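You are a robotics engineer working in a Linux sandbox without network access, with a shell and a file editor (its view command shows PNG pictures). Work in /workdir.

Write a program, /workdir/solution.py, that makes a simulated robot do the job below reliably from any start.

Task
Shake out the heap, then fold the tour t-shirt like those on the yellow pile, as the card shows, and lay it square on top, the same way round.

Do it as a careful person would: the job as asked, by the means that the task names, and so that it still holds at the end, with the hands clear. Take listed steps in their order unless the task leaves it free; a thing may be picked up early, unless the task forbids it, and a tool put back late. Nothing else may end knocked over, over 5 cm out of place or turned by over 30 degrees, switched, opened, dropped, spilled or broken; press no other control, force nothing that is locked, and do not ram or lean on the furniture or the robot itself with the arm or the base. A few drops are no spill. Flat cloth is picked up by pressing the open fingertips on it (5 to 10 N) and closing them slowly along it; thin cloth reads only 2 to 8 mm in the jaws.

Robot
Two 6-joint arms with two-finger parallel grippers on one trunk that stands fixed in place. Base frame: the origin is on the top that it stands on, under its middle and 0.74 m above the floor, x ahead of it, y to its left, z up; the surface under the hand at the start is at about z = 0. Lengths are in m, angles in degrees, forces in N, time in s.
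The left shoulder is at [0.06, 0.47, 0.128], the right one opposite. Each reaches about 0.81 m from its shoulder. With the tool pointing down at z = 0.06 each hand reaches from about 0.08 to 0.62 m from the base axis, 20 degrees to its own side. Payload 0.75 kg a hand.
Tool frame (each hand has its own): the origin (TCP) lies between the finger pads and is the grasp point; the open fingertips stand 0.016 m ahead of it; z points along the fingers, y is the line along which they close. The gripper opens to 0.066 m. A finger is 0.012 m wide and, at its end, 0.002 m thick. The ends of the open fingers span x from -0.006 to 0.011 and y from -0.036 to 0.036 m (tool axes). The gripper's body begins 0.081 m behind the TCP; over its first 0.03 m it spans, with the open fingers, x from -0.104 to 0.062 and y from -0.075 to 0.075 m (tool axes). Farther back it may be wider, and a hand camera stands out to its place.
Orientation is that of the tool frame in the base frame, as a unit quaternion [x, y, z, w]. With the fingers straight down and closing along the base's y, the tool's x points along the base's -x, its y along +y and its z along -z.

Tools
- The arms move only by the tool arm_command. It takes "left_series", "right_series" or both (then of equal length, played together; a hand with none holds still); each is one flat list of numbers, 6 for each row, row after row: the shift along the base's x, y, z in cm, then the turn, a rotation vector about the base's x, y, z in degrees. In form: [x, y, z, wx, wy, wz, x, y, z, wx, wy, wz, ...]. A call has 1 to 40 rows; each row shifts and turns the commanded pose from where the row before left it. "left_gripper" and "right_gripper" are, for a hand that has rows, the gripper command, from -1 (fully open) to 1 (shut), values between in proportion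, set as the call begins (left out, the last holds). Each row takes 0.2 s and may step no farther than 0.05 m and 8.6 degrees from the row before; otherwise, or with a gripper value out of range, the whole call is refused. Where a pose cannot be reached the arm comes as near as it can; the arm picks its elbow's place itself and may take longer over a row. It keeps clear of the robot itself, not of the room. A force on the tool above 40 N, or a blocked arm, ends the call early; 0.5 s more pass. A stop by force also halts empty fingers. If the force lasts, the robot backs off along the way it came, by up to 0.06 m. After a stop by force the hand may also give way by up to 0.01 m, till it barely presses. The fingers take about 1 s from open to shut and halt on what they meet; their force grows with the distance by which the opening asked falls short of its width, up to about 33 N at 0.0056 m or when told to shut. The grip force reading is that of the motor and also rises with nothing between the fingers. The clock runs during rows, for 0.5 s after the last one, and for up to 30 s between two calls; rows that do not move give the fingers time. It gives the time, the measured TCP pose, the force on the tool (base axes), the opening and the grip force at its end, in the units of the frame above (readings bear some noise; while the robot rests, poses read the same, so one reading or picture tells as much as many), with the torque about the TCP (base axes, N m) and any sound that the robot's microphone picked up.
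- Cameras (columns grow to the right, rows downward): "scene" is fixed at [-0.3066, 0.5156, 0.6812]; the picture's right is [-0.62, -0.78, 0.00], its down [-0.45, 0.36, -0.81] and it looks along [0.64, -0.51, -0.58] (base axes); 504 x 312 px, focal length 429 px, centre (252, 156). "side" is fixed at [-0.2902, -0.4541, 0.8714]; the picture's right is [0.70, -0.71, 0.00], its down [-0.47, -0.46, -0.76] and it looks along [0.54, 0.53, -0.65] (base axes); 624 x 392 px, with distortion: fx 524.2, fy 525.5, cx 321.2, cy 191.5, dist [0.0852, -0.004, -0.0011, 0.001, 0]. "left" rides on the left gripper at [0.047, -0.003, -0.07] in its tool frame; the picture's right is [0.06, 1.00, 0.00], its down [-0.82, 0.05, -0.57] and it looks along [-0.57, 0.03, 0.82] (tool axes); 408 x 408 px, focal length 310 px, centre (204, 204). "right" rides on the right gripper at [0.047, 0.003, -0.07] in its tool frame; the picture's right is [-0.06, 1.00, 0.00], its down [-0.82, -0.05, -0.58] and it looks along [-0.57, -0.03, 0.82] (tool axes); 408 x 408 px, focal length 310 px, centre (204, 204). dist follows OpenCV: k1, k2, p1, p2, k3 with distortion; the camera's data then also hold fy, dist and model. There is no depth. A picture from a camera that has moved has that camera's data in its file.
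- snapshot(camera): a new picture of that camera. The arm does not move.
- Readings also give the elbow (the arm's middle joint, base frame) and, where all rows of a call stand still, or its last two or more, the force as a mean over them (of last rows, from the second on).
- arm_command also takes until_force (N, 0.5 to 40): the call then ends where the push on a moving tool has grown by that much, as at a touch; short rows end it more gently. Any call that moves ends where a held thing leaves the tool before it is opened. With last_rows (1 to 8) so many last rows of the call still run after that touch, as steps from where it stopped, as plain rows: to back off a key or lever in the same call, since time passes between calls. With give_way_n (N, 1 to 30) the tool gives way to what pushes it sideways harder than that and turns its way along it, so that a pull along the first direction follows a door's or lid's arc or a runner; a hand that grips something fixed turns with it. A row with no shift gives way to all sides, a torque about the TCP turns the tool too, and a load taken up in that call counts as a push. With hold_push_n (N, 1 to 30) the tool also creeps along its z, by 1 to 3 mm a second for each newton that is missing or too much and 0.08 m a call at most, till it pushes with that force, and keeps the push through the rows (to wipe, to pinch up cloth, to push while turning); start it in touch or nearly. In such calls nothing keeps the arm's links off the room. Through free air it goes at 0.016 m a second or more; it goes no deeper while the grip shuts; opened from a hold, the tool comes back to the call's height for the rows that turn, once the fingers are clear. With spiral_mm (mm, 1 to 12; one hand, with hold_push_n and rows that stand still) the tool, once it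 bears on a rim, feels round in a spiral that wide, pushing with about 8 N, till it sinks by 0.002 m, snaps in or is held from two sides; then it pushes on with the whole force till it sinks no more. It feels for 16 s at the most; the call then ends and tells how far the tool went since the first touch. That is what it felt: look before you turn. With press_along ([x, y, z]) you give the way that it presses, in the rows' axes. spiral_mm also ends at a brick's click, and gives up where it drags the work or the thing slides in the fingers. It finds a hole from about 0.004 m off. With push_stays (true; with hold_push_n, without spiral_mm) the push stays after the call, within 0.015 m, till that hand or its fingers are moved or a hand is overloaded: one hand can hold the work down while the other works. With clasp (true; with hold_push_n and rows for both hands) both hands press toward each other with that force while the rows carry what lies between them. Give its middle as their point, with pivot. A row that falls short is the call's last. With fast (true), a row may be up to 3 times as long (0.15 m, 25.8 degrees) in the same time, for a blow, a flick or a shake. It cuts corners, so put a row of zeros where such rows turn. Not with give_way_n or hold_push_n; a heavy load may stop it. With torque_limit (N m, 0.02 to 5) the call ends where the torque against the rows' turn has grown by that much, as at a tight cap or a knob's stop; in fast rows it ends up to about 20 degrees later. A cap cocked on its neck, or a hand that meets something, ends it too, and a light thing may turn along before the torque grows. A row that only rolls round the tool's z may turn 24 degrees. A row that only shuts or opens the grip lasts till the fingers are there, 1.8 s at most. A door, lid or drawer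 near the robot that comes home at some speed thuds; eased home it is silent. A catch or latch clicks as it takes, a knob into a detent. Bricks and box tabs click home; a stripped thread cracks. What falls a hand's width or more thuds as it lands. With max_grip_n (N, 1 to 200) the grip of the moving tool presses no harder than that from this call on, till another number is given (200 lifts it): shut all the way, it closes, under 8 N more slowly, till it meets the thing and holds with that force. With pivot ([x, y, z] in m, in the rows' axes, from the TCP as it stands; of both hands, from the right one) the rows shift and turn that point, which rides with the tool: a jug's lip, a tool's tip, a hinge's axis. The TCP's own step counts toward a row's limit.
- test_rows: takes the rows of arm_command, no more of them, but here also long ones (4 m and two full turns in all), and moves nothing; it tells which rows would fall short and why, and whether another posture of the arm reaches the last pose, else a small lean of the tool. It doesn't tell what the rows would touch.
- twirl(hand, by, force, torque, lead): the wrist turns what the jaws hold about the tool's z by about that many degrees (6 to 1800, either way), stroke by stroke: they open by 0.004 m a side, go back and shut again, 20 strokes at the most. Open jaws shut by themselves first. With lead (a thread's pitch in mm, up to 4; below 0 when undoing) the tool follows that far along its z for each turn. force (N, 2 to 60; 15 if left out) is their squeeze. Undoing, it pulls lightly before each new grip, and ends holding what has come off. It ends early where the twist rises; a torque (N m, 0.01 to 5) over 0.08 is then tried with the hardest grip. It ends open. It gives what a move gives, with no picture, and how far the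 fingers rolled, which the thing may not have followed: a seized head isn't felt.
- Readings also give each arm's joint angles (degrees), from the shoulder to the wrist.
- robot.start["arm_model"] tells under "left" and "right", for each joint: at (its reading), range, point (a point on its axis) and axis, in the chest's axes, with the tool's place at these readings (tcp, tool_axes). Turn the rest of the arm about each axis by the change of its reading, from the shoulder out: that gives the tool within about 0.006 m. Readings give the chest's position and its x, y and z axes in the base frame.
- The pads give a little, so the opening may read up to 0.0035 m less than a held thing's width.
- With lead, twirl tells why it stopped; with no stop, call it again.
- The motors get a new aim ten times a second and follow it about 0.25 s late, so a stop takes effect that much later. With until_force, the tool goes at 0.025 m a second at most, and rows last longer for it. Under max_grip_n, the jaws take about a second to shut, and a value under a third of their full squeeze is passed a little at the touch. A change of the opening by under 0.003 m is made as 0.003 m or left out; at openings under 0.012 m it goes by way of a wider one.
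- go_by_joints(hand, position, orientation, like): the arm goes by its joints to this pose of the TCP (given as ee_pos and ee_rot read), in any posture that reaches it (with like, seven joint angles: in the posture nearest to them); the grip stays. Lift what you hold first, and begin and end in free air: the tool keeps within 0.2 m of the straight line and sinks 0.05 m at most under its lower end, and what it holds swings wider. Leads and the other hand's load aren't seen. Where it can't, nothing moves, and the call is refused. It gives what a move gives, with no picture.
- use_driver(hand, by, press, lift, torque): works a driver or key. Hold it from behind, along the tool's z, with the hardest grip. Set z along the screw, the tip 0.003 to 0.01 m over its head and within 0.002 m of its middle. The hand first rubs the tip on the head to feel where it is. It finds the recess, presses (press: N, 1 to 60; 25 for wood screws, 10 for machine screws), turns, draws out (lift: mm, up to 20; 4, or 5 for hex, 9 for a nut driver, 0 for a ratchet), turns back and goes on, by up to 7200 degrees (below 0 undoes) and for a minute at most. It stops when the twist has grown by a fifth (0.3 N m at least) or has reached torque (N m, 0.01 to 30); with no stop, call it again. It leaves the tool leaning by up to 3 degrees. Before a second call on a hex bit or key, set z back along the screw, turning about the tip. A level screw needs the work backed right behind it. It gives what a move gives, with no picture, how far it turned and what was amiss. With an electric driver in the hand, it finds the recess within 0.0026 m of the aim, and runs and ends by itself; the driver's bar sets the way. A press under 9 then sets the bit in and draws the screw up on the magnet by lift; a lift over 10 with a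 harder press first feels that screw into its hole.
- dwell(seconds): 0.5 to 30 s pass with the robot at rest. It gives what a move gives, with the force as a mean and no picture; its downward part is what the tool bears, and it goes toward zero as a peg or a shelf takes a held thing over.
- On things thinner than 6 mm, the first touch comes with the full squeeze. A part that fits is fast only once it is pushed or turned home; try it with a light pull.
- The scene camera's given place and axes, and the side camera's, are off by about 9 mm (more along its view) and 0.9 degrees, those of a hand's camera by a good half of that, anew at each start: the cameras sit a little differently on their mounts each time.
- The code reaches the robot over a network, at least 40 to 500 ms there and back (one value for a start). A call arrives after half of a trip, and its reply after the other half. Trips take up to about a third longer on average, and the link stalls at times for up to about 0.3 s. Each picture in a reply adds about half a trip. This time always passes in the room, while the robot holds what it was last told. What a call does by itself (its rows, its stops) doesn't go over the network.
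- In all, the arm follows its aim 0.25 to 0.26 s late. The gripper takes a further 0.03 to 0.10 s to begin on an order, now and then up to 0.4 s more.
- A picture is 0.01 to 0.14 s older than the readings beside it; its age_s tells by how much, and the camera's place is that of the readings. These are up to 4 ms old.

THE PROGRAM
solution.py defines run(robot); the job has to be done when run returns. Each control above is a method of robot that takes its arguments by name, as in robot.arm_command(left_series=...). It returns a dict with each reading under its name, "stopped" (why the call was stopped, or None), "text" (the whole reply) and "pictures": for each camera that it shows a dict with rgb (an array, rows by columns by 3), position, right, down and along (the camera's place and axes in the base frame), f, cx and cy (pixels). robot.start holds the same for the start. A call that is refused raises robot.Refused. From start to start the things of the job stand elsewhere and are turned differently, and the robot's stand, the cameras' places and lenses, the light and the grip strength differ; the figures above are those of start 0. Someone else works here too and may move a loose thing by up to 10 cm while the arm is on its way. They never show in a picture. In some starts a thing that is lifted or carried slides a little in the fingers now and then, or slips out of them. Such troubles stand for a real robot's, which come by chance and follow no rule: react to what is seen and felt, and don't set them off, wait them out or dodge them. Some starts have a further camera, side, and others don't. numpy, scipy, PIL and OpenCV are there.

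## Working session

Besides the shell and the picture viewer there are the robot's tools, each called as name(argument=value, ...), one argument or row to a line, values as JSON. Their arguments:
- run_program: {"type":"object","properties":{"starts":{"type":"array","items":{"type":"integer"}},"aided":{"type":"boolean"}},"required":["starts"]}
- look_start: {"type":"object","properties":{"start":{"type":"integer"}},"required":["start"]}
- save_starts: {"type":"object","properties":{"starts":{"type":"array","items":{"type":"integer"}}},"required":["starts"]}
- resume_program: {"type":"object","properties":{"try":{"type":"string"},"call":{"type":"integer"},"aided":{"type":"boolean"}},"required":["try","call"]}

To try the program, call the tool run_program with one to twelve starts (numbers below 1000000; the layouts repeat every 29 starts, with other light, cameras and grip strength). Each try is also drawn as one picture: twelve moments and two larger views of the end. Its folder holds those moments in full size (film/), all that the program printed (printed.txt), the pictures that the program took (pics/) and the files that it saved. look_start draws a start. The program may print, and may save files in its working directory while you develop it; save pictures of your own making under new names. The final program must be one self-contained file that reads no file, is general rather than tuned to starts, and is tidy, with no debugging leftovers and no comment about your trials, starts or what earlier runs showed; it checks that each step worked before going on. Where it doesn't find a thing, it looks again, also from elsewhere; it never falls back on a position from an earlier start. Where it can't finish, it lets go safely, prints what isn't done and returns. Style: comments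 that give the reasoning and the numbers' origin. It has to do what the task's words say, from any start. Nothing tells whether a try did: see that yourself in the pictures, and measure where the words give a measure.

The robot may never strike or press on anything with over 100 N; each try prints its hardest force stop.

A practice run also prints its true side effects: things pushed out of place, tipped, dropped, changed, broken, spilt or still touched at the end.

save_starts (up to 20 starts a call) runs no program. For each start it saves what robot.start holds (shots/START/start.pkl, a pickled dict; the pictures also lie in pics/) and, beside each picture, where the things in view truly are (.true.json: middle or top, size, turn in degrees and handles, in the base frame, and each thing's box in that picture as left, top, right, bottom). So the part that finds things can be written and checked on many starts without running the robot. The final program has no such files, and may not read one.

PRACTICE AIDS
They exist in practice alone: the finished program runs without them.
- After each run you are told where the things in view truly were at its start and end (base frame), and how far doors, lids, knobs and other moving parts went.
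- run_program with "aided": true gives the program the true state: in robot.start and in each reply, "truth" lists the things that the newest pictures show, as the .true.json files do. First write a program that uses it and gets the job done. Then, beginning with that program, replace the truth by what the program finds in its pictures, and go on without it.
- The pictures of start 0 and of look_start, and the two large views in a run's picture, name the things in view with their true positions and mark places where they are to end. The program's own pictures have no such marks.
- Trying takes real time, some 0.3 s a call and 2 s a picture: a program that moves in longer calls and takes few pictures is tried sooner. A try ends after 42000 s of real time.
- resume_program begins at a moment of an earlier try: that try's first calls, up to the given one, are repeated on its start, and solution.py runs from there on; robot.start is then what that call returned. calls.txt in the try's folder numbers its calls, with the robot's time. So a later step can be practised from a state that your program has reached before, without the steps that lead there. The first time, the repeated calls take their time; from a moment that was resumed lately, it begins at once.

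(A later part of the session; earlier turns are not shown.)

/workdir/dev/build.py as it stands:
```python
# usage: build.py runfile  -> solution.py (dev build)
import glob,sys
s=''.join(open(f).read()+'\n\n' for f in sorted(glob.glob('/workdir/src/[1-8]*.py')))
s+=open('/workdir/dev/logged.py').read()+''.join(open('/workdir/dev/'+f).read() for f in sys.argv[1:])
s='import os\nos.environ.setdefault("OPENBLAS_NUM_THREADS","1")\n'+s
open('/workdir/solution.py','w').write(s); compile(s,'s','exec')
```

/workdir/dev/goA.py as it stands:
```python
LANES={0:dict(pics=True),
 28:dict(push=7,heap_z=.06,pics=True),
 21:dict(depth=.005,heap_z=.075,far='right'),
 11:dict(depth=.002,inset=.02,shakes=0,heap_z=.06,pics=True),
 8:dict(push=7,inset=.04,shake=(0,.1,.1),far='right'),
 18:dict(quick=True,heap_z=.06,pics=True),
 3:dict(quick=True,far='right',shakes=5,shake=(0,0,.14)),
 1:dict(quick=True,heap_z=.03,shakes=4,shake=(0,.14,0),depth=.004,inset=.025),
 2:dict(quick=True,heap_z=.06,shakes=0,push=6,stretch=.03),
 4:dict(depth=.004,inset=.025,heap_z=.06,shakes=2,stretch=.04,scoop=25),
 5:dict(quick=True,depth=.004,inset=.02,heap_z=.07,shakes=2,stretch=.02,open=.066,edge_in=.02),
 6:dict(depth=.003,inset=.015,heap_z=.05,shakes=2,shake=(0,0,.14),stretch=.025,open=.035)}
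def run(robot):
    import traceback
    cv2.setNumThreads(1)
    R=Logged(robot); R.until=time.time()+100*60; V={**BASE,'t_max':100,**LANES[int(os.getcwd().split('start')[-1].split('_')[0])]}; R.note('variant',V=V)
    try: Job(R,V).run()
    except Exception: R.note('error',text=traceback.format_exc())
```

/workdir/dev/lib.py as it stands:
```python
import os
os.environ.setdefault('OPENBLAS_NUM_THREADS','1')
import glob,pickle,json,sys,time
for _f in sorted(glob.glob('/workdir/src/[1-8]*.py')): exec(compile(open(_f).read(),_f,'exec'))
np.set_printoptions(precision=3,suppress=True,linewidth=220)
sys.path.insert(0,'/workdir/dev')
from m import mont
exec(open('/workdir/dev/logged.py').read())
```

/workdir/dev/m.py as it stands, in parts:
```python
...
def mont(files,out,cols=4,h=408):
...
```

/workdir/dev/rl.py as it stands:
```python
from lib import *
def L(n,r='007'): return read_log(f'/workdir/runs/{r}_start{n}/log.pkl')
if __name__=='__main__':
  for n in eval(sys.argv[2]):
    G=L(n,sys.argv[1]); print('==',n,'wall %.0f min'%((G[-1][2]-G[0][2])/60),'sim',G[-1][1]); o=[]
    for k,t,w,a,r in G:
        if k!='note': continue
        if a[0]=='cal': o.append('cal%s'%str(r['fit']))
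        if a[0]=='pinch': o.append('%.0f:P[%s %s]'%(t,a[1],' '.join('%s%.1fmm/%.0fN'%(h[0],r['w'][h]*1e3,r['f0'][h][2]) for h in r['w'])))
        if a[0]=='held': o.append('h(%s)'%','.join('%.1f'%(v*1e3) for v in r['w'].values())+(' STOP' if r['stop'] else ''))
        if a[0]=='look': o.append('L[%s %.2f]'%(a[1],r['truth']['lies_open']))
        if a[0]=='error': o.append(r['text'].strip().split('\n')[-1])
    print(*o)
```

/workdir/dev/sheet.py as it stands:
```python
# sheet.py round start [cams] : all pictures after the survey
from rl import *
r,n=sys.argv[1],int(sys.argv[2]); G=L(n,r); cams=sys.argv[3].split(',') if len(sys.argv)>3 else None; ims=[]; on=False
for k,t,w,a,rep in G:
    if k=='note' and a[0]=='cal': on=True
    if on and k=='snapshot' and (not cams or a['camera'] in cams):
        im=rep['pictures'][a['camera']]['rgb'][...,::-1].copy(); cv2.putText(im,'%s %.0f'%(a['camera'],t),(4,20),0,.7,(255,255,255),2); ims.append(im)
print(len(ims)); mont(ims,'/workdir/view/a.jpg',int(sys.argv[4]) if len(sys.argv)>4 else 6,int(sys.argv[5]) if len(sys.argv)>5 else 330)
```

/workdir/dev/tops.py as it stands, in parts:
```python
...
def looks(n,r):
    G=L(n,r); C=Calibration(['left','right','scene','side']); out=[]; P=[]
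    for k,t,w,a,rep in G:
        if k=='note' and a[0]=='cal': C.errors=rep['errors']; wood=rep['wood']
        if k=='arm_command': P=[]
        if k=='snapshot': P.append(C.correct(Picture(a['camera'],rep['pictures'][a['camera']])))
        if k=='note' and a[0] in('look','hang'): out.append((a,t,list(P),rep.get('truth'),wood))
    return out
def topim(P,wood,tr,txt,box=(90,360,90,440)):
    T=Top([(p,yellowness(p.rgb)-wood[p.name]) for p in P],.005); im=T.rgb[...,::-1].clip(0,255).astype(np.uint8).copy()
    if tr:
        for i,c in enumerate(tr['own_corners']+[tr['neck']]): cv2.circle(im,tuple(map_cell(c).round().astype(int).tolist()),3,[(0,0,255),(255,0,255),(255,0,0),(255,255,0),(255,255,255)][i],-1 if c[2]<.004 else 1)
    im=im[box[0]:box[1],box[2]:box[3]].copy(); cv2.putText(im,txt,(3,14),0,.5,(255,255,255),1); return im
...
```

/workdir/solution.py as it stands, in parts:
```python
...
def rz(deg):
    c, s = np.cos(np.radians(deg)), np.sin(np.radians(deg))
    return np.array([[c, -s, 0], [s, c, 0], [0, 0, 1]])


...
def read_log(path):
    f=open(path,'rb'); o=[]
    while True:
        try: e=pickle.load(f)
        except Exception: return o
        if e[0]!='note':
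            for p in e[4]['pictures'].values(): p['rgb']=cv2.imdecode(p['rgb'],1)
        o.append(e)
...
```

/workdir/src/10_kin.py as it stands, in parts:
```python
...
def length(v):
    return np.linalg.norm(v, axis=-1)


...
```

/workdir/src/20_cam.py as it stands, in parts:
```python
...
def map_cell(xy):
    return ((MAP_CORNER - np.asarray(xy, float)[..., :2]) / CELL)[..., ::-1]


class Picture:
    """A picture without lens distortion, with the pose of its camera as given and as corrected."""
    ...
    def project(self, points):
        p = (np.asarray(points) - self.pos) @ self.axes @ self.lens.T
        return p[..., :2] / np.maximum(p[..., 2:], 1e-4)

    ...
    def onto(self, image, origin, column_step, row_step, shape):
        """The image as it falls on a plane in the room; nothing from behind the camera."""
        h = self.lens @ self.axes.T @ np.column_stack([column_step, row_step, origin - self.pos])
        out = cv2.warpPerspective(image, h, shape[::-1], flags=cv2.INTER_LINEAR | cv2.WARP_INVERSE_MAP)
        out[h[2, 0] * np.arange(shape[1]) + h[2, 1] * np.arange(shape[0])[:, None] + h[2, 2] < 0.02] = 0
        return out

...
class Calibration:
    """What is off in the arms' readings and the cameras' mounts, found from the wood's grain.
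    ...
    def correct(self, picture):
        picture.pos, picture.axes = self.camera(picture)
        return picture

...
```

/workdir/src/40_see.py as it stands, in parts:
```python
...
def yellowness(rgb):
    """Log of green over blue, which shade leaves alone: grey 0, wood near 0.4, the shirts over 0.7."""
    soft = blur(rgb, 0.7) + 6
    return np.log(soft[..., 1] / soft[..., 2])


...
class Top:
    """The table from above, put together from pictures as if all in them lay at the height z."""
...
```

View /workdir/view/b.jpg

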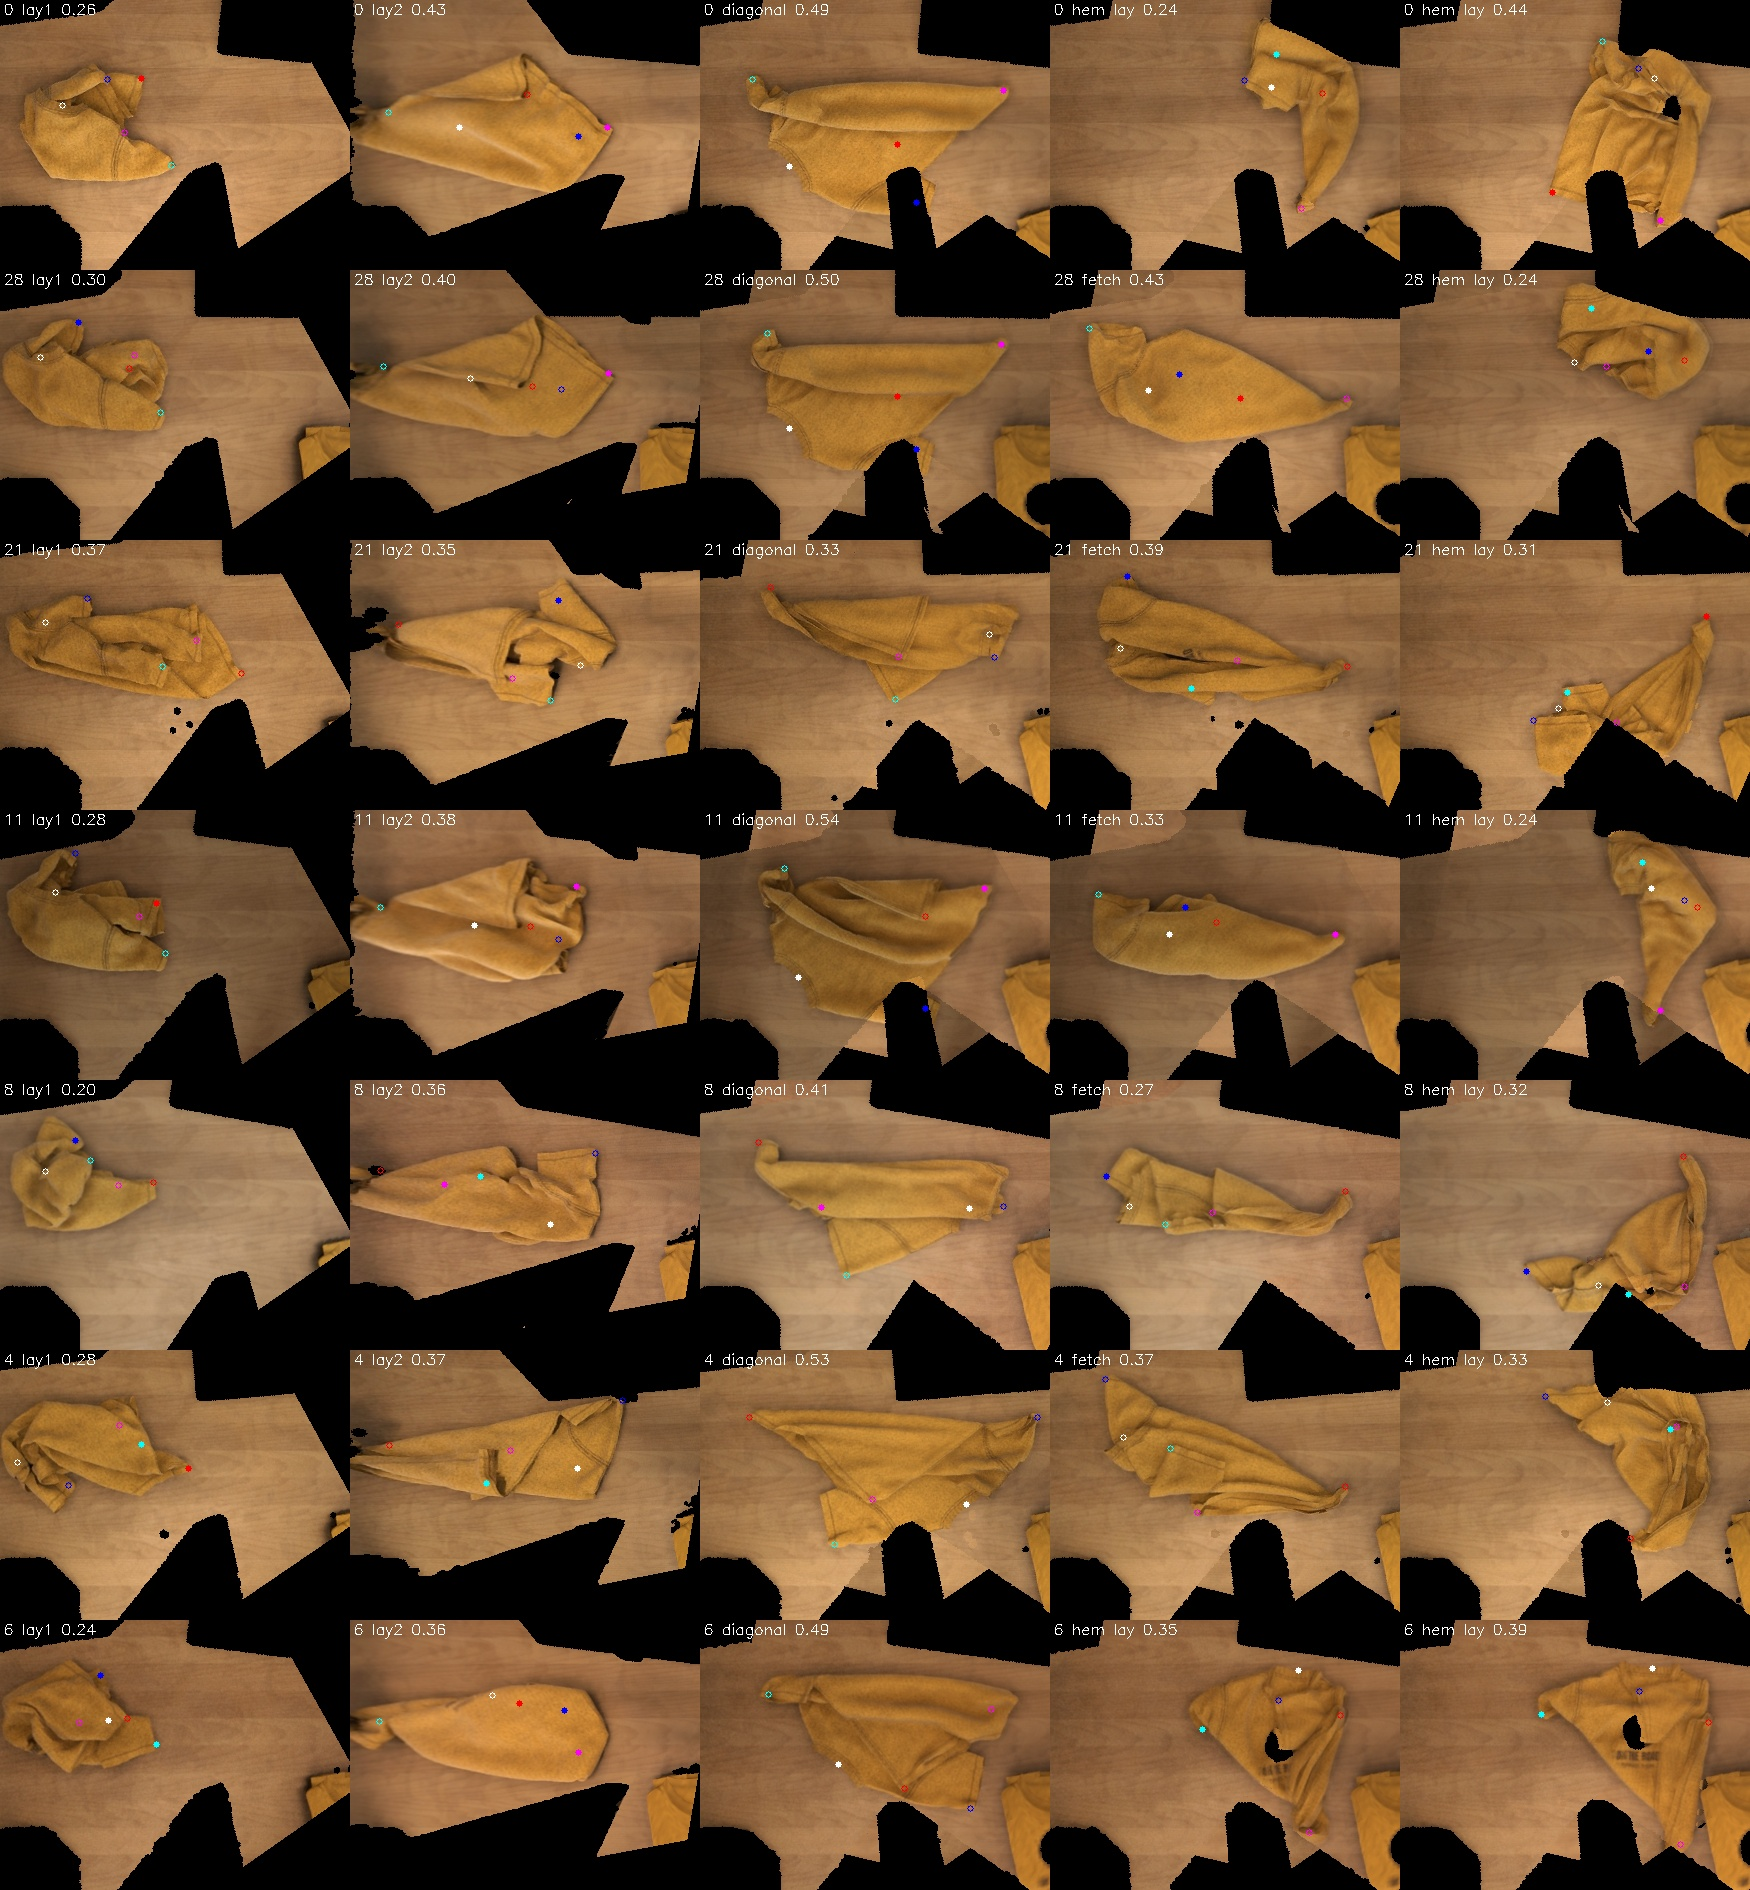

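View /workdir/view/a.jpg

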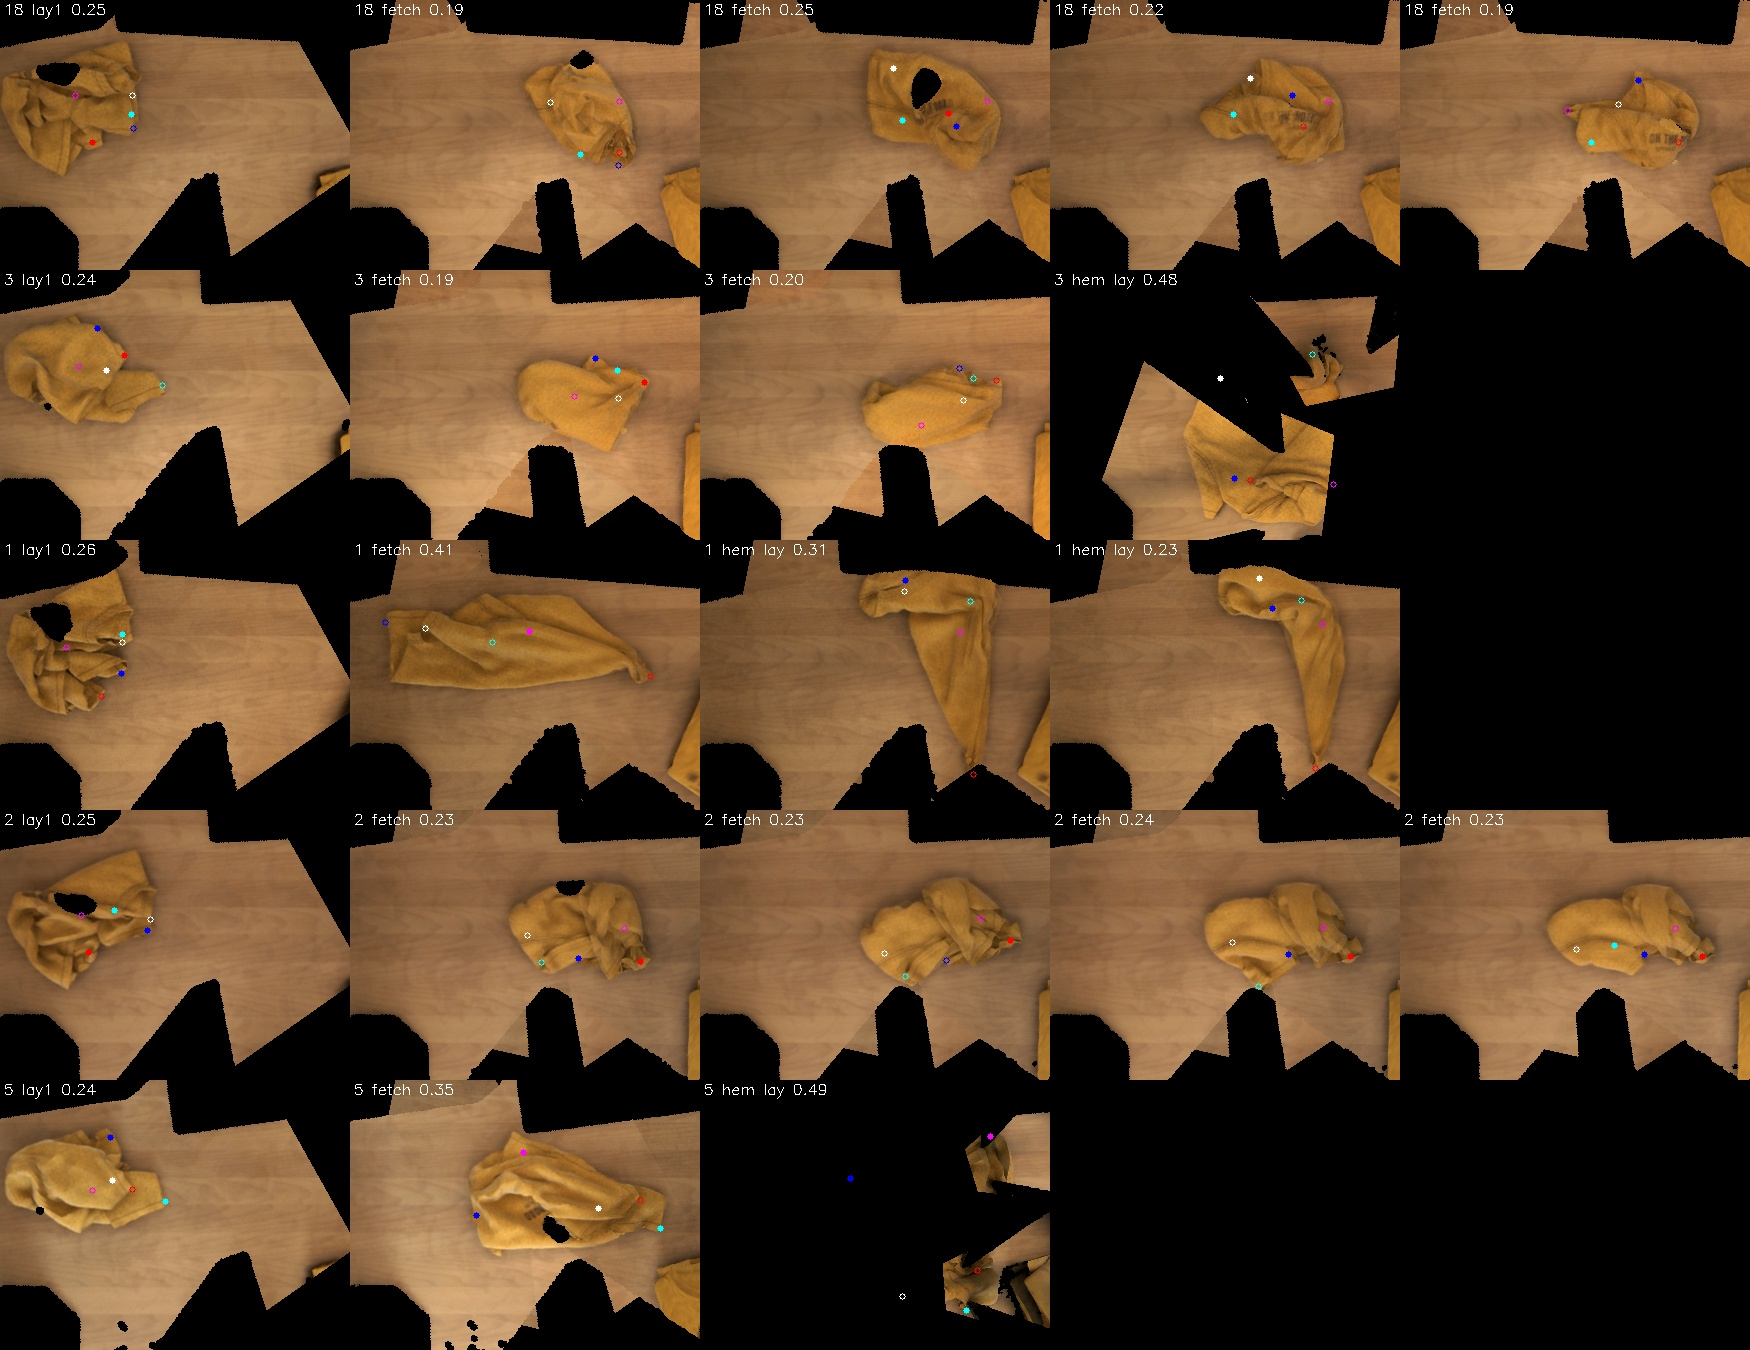

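```bash
cd /workdir/dev; cat > dims.py <<'E'
from rl import *
D=[];
for n in [0,28,21,11,8,18,3,1,2,4,5,6]:
    G=L(n)
    for k,t,w,a,r in G:
        if k!='note':
            for x in r.get('truth') or []:
                if x['name']=='tour t-shirt': P=np.array(x['own_corners']+[x['neck']]); D.append(length(P[:,None]-P))
    if n==0:
        for (k,t,w,a,r),p in zip([g for g in G if g[0]=='arm_command'][1:],[g for g in G if g[0]=='arm_command']): print('%.1f:%.0f'%(t,(w-p[2])/(t-p[1])),end=' ')
        print([(k,[x['name'] for x in r.get('truth') or []]) for k,t,w,a,r in G if k!='note'][40:46])
D=np.array(D); print(len(D)); print(D.max(0)); print(np.percentile(D,95,axis=0))
E
python3 dims.py; cat > hang.py <<'E'
from tops import *
ims=[]
for n in eval(sys.argv[2]):
    for a,t,P,tr,w in looks(n,sys.argv[1]):
        if a[0]=='hang' and a[1] in sys.argv[3].split(','):
            for p in P:
                if p.name=='side':
                    im=p.rgb[...,::-1].copy()
                    for i,c in enumerate(tr['own_corners']+[tr['neck']]): cv2.circle(im,tuple(p.project(c).round().astype(int).tolist()),2,[(0,0,255),(255,0,255),(255,0,0),(255,255,0),(255,255,255)][i],-1)
                    im=im[:300,280:520].copy(); cv2.putText(im,'%d %s'%(n,a[1]),(3,290),0,.5,(255,255,255),1); ims.append(im)
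mont(ims,'/workdir/view/a.jpg',7,400)
E
python3 hang.py 007 "[0,28,21,11,8,4,6,18,3,1,2,5]" heap,tip1
```

```text
2.5:3 4.1:3 6.8:3 8.3:3 9.7:3 16.1:7 19.2:44 23.1:42 26.4:48 30.6:18 33.0:6 36.3:28 37.4:32 41.1:31 45.4:27 48.7:30 51.5:38 52.4:37 57.8:30 61.0:20 63.7:13 66.7:47 67.9:43 72.9:35 78.5:44 83.4:26 86.2:14 92.4:51 93.7:47 98.7:35 104.7:36 109.1:28 [('snapshot', ['tour t-shirt', 'folding card', 'folded tour t-shirt', 'folded tour t-shirt']), ('arm_command', ['tour t-shirt', 'folding card', 'folded tour t-shirt', 'folded tour t-shirt']), ('snapshot', ['tour t-shirt', 'folding card', 'folded tour t-shirt', 'folded tour t-shirt']), ('arm_command', ['tour t-shirt', 'folding card', 'folded tour t-shirt', 'folded tour t-shirt']), ('snapshot', ['tour t-shirt', 'folding card', 'folded tour t-shirt', 'folded tour t-shirt']), ('arm_command', ['tour t-shirt', 'folding card', 'folded tour t-shirt', 'folded tour t-shirt'])]
846
[[0.    0.326 0.576 0.405 0.501]
 [0.326 0.    0.371 0.548 0.47 ]
 [0.576 0.371 0.    0.516 0.286]
 [0.405 0.548 0.516 0.    0.285]
 [0.501 0.47  0.286 0.285 0.   ]]
[[0.    0.287 0.516 0.353 0.453]
 [0.287 0.    0.32  0.478 0.365]
 [0.516 0.32  0.    0.398 0.257]
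 [0.353 0.478 0.398 0.    0.262]
 [0.453 0.365 0.257 0.262 0.   ]]
```

View /workdir/view/a.jpg

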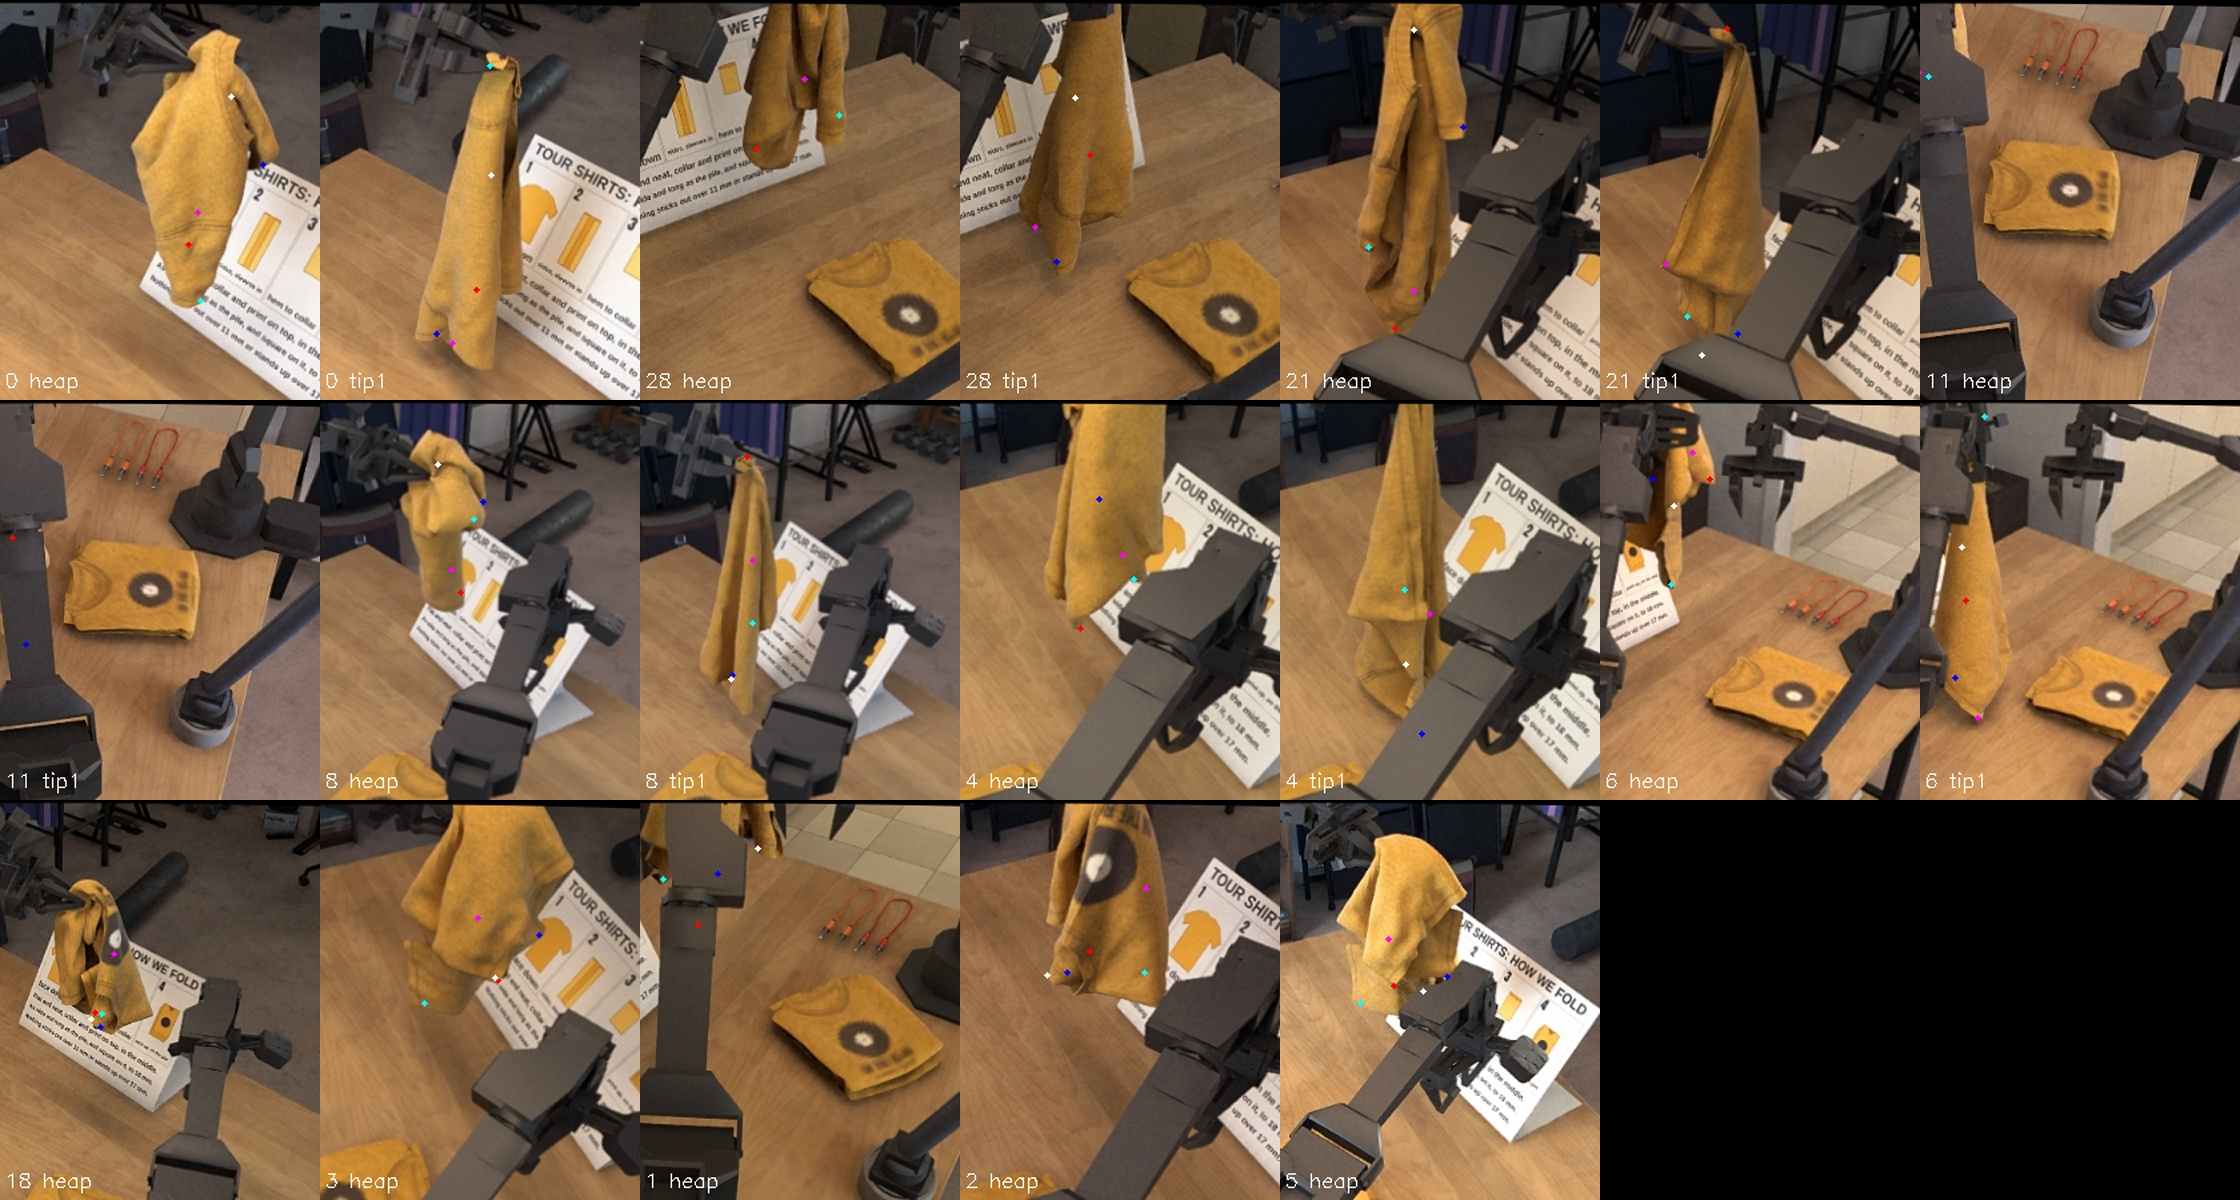

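```bash
cd /workdir/dev; cat > zoom.py <<'E'
from tops import *
ims=[]
for n,i in eval(sys.argv[2]):
    a,t,P,tr,w=[l for l in looks(n,sys.argv[1]) if l[0][0]=='look'][i]; p=P[0]; c=np.array(tr['centre'])
    im=p.onto(p.rgb,np.array([c[0]+.22,c[1]+.33,.005]),(0,-.0008,0),(-.0008,0,0),(550,825))[...,::-1].copy()
    im=(im*(190/np.percentile(im[...,2],80))).clip(0,255).astype(np.uint8)
    for j,q in enumerate(tr['own_corners']+[tr['neck']]): cv2.circle(im,(int((c[1]+.33-q[1])/.0008),int((c[0]+.22-q[0])/.0008)),3,[(0,0,255),(255,0,255),(255,0,0),(255,255,0),(255,255,255)][j],1)
    ims.append(im)
mont(ims,'/workdir/view/a.jpg',2,550)
E
python3 zoom.py 007 "[(4,2),(28,2),(8,2),(6,2),(4,1),(8,1)]"
```

```text
(no output)
```

View /workdir/view/a.jpg

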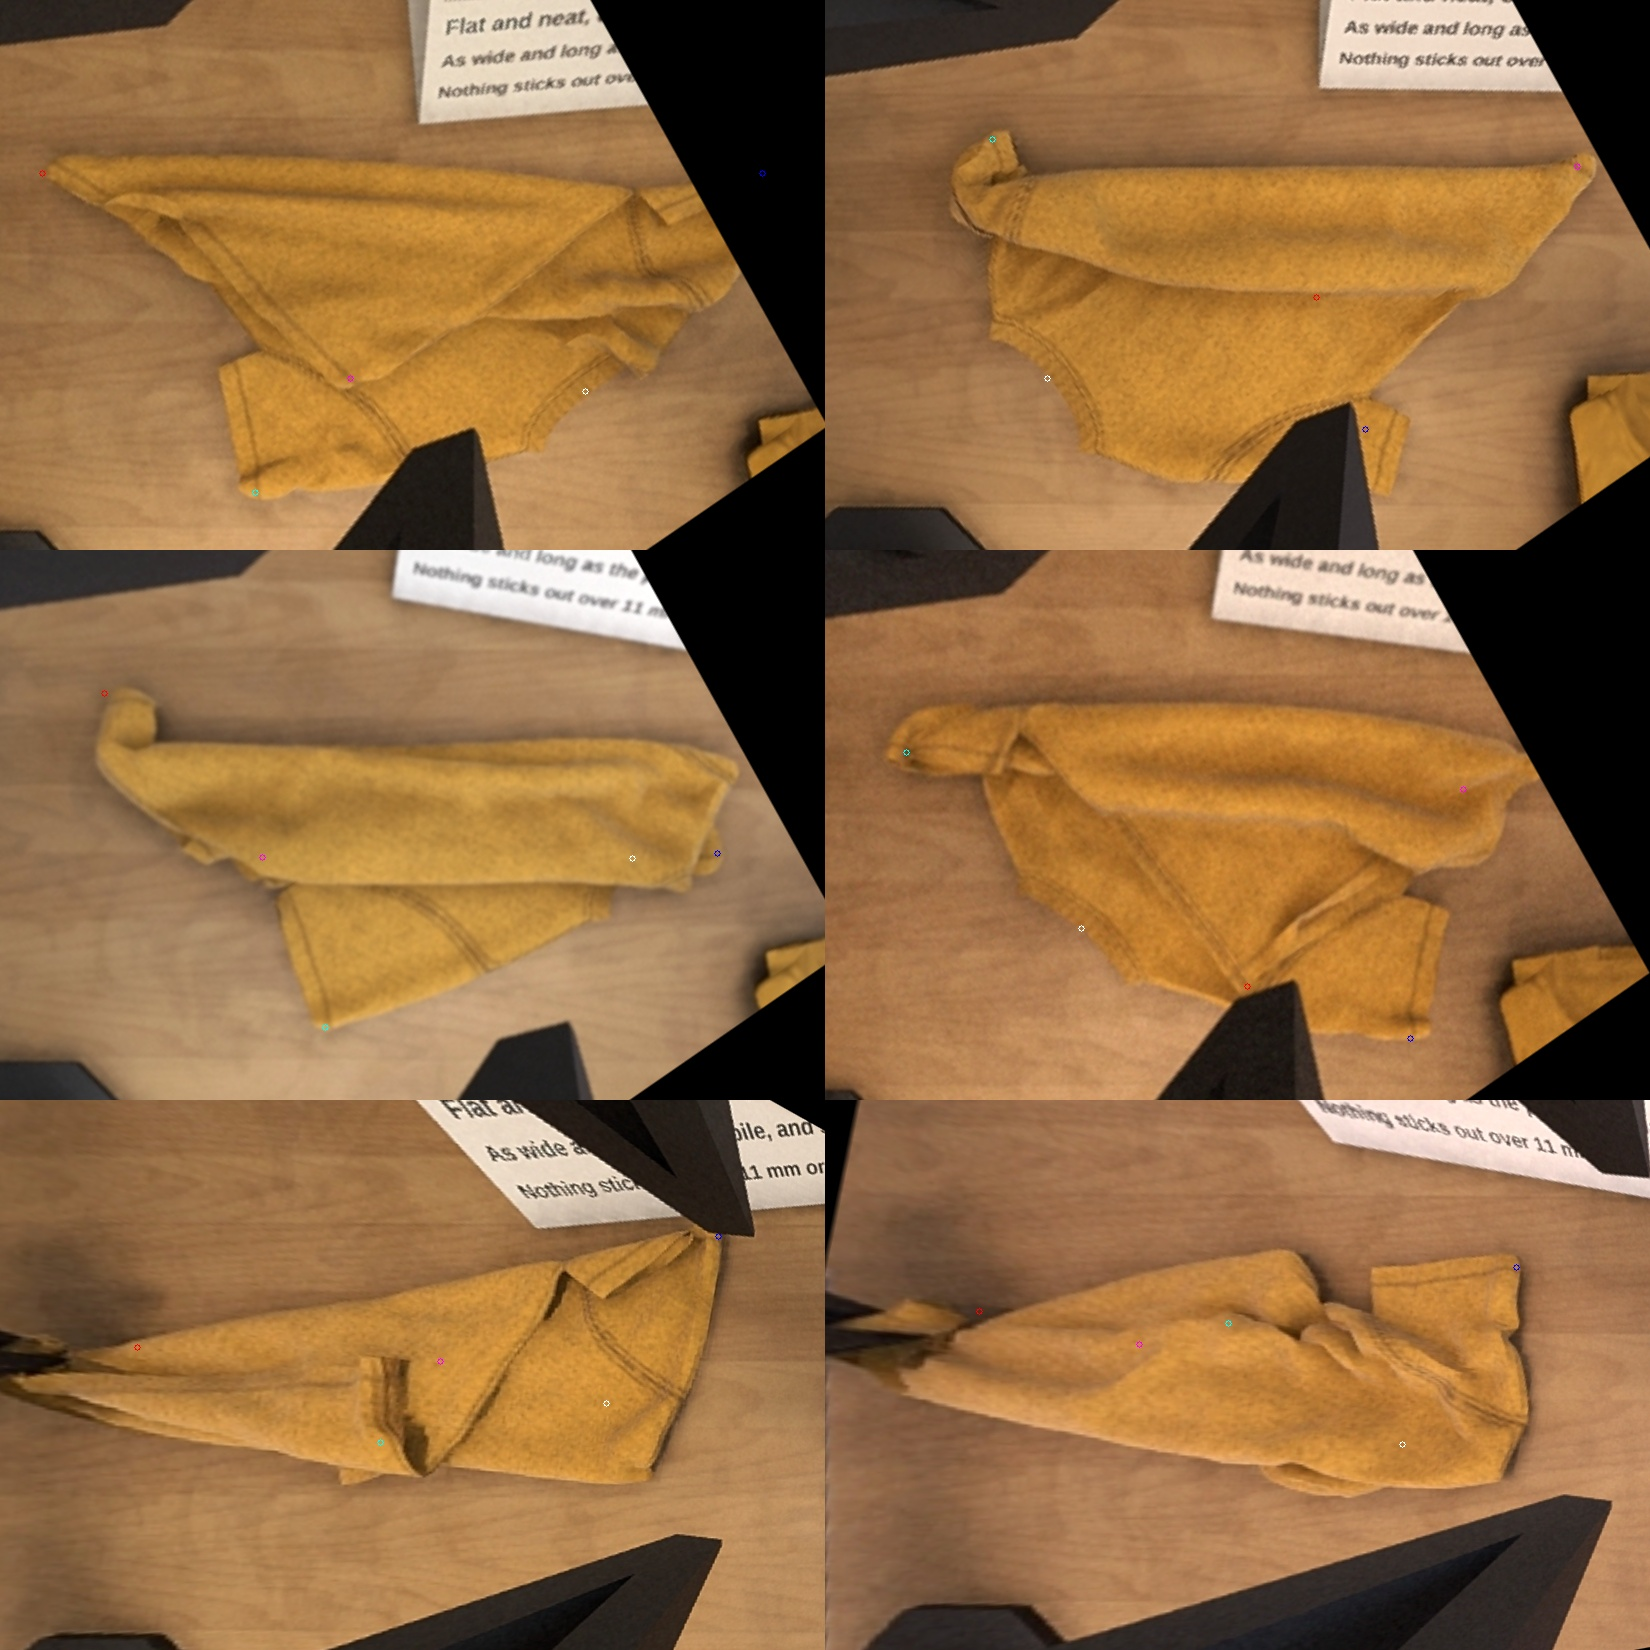

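```bash
cd /workdir/dev
cat > lay.py <<'E'
from fake import things
from rl import *
half=np.array([(0,0),(.168,0),(.168,.285),(.218,.272),(.271,.365),(.165,.437),(.063,.472),(0,.46)]); O=np.vstack([half,half[::-1]*[-1,1]])
O=np.vstack([np.linspace(a,b,8) for a,b in zip(O,O[1:])])-[0,.25]
def boxd(P,c,yaw,h): q=abs((P-c)@rz(yaw)[:2,:2])-h; return length(np.maximum(q,0))+np.minimum(q.max(-1),0)
for n in range(29):
    th={}
    for f in sorted(glob.glob(f'/workdir/shots/{n}/pics/*.true.json')):
        for t in json.load(open(f))['things']:
            if not(t['name'].startswith('folded') and t['centre'][2]<.02): th[t['name']]=t
    for f in glob.glob(f'/workdir/runs/007_start{n}/log.pkl'):
        for e in read_log(f):
            if e[0]!='note':
                for t in e[4].get('truth') or []:
                    if t['name']=='folding card': th[t['name']]=t
    if 'folding card' not in th or n==22: continue
    k,p=th['folding card'],th['folded tour t-shirt']; C=np.stack(np.meshgrid(np.arange(.1,.5,.005),np.arange(.05,.35,.005)),-1).reshape(-1,1,2); o=[]
    for phi in (0,20,40,50,60,70,80,90,100,120,180,220,240,270,300,330):
        P=C+O@rz(phi-90)[:2,:2].T
        d=np.minimum.reduce([boxd(P,k['centre'][:2],k['yaw'],[.21,.0965]),boxd(P,p['centre'][:2],p['yaw'],[.105,.12]),length(P)-.047,length(P-[.06,.47])-.10,.55-P[...,1],P[...,0]+.08]).min(1)
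        o.append('%4.0f'%(d.max()*1e3))
    R=rz(k['yaw'])[:2,:2]; cs=np.array(k['centre'][:2])+np.array([[-.21,-.0965],[.21,-.0965]])@R.T
    print('%2d'%n,*o,cs.round(2).ravel(),np.round(p['centre'][:2],2),p['yaw']+90)
E
python3 lay.py
```

```text
 0   15   14   18   40   28   18   27   19    9    3   14   47   36   10    6    4 [ 0.48  0.08  0.44 -0.34] [ 0.06 -0.23] 16.0
 1   15   22   -4  -22   -9    1   -5   14   17    8   -8   17   39   -5   -3   -2 [ 0.52  0.24  0.49 -0.18] [ 0.17 -0.24] -28.0
 2   15   29   15   33   41   22   42   50   39   19    7   50   59   13   21   13 [ 0.52  0.1   0.54 -0.32] [ 0.12 -0.25] -5.0
 3    8   29    8   26   38   18   37   45   34   21    5   48   60    8   20   11 [ 0.52  0.11  0.55 -0.31] [ 0.15 -0.24] -7.0
 4    3   14   -1   18   23    8   25   32   31    6   -3   37   47    4    4   -6 [ 0.49  0.12  0.53 -0.29] [ 0.16 -0.24] 9.0
 5    6    8  -12   -2   11   -1    6   16   11   -4  -17   21   42   -7   -7  -14 [ 0.48  0.16  0.54 -0.25] [ 0.12 -0.21] 15.0
 6   11   32    4   18   38   22   27   22   15   -3   -6   29   44    2   11   10 [ 0.54  0.14  0.48 -0.28] [ 0.16 -0.2 ] 7.0
 7   12   32    7   21   39   23   34   37   26   17   -1   47   55    5   22   12 [ 0.54  0.13  0.47 -0.28] [ 0.12 -0.23] -7.0
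 8    6   29    0    1   21   15   15   25   20    3   -6   26   50   -6   11    0 [ 0.54  0.18  0.46 -0.24] [ 0.16 -0.22] 11.0
11   12   36    8   25   43   26   29   25   18    3   -1   35   47    9   14   16 [ 0.54  0.12  0.49 -0.29] [ 0.18 -0.21] 14.0
17   10   32    4   23   38   22   29   26   18    1   -1   36   51    5   12   13 [ 0.53  0.12  0.5  -0.3 ] [ 0.15 -0.21] 13.0
18    4   24   -1  -24  -23   -7   -5   12   19    1   -5   18   33   -5    1   -6 [ 0.52  0.28  0.5  -0.14] [ 0.14 -0.22] 13.0
19   19   39   33   53   53   31   32   32   22   25   24   49   54   27   23   25 [ 0.54  0.06  0.5  -0.36] [ 0.17 -0.21] 6.0
21   12   32   28   47   46   31   37   36   27   18   19   52   59   20   21   19 [ 0.52  0.07  0.54 -0.35] [ 0.13 -0.23] 10.0
27    9   32    8   28   38   22   35   29   24    7   -1   42   54    8   18   13 [ 0.53  0.12  0.47 -0.3 ] [ 0.15 -0.24] 17.0
28   -2   18   -1   18   26    6   12   14    2   -9  -10   21   38   -4   -2   -4 [ 0.5   0.13  0.5  -0.29] [ 0.16 -0.17] 1.0
```

```bash
cd /workdir/dev; cat > surv.py <<'E'
from rl import *
ims=[]
for n in (0,4,5,18):
    G=L(n); C=Calibration(['left','right','scene','side']); P=[]
    for k,t,w,a,rep in G:
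        if k=='note' and a[0]=='cal': C.errors=rep['errors']; wood=rep['wood']; break
        if k=='snapshot': P.append(Picture(a['camera'],rep['pictures'][a['camera']]))
    P=[C.correct(p) for p in P]; im=Top([(p,yellowness(p.rgb)-wood[p.name]) for p in P],0).rgb[...,::-1].clip(0,255).astype(np.uint8).copy()
    for x in np.arange(0,.8,.1):
        for y in np.arange(-.5,.7,.1): cv2.circle(im,tuple(map_cell((x,y)).round().astype(int).tolist()),1,(255,255,255),-1)
    cv2.circle(im,tuple(map_cell((.06,.47)).round().astype(int).tolist()),50,(0,255,0),1); cv2.circle(im,tuple(map_cell((0,0)).round().astype(int).tolist()),25,(0,255,0),1)
    ims.append(im)
mont(ims,'/workdir/view/a.jpg',2,520)
E
python3 surv.py
```

```text
(no output)
```

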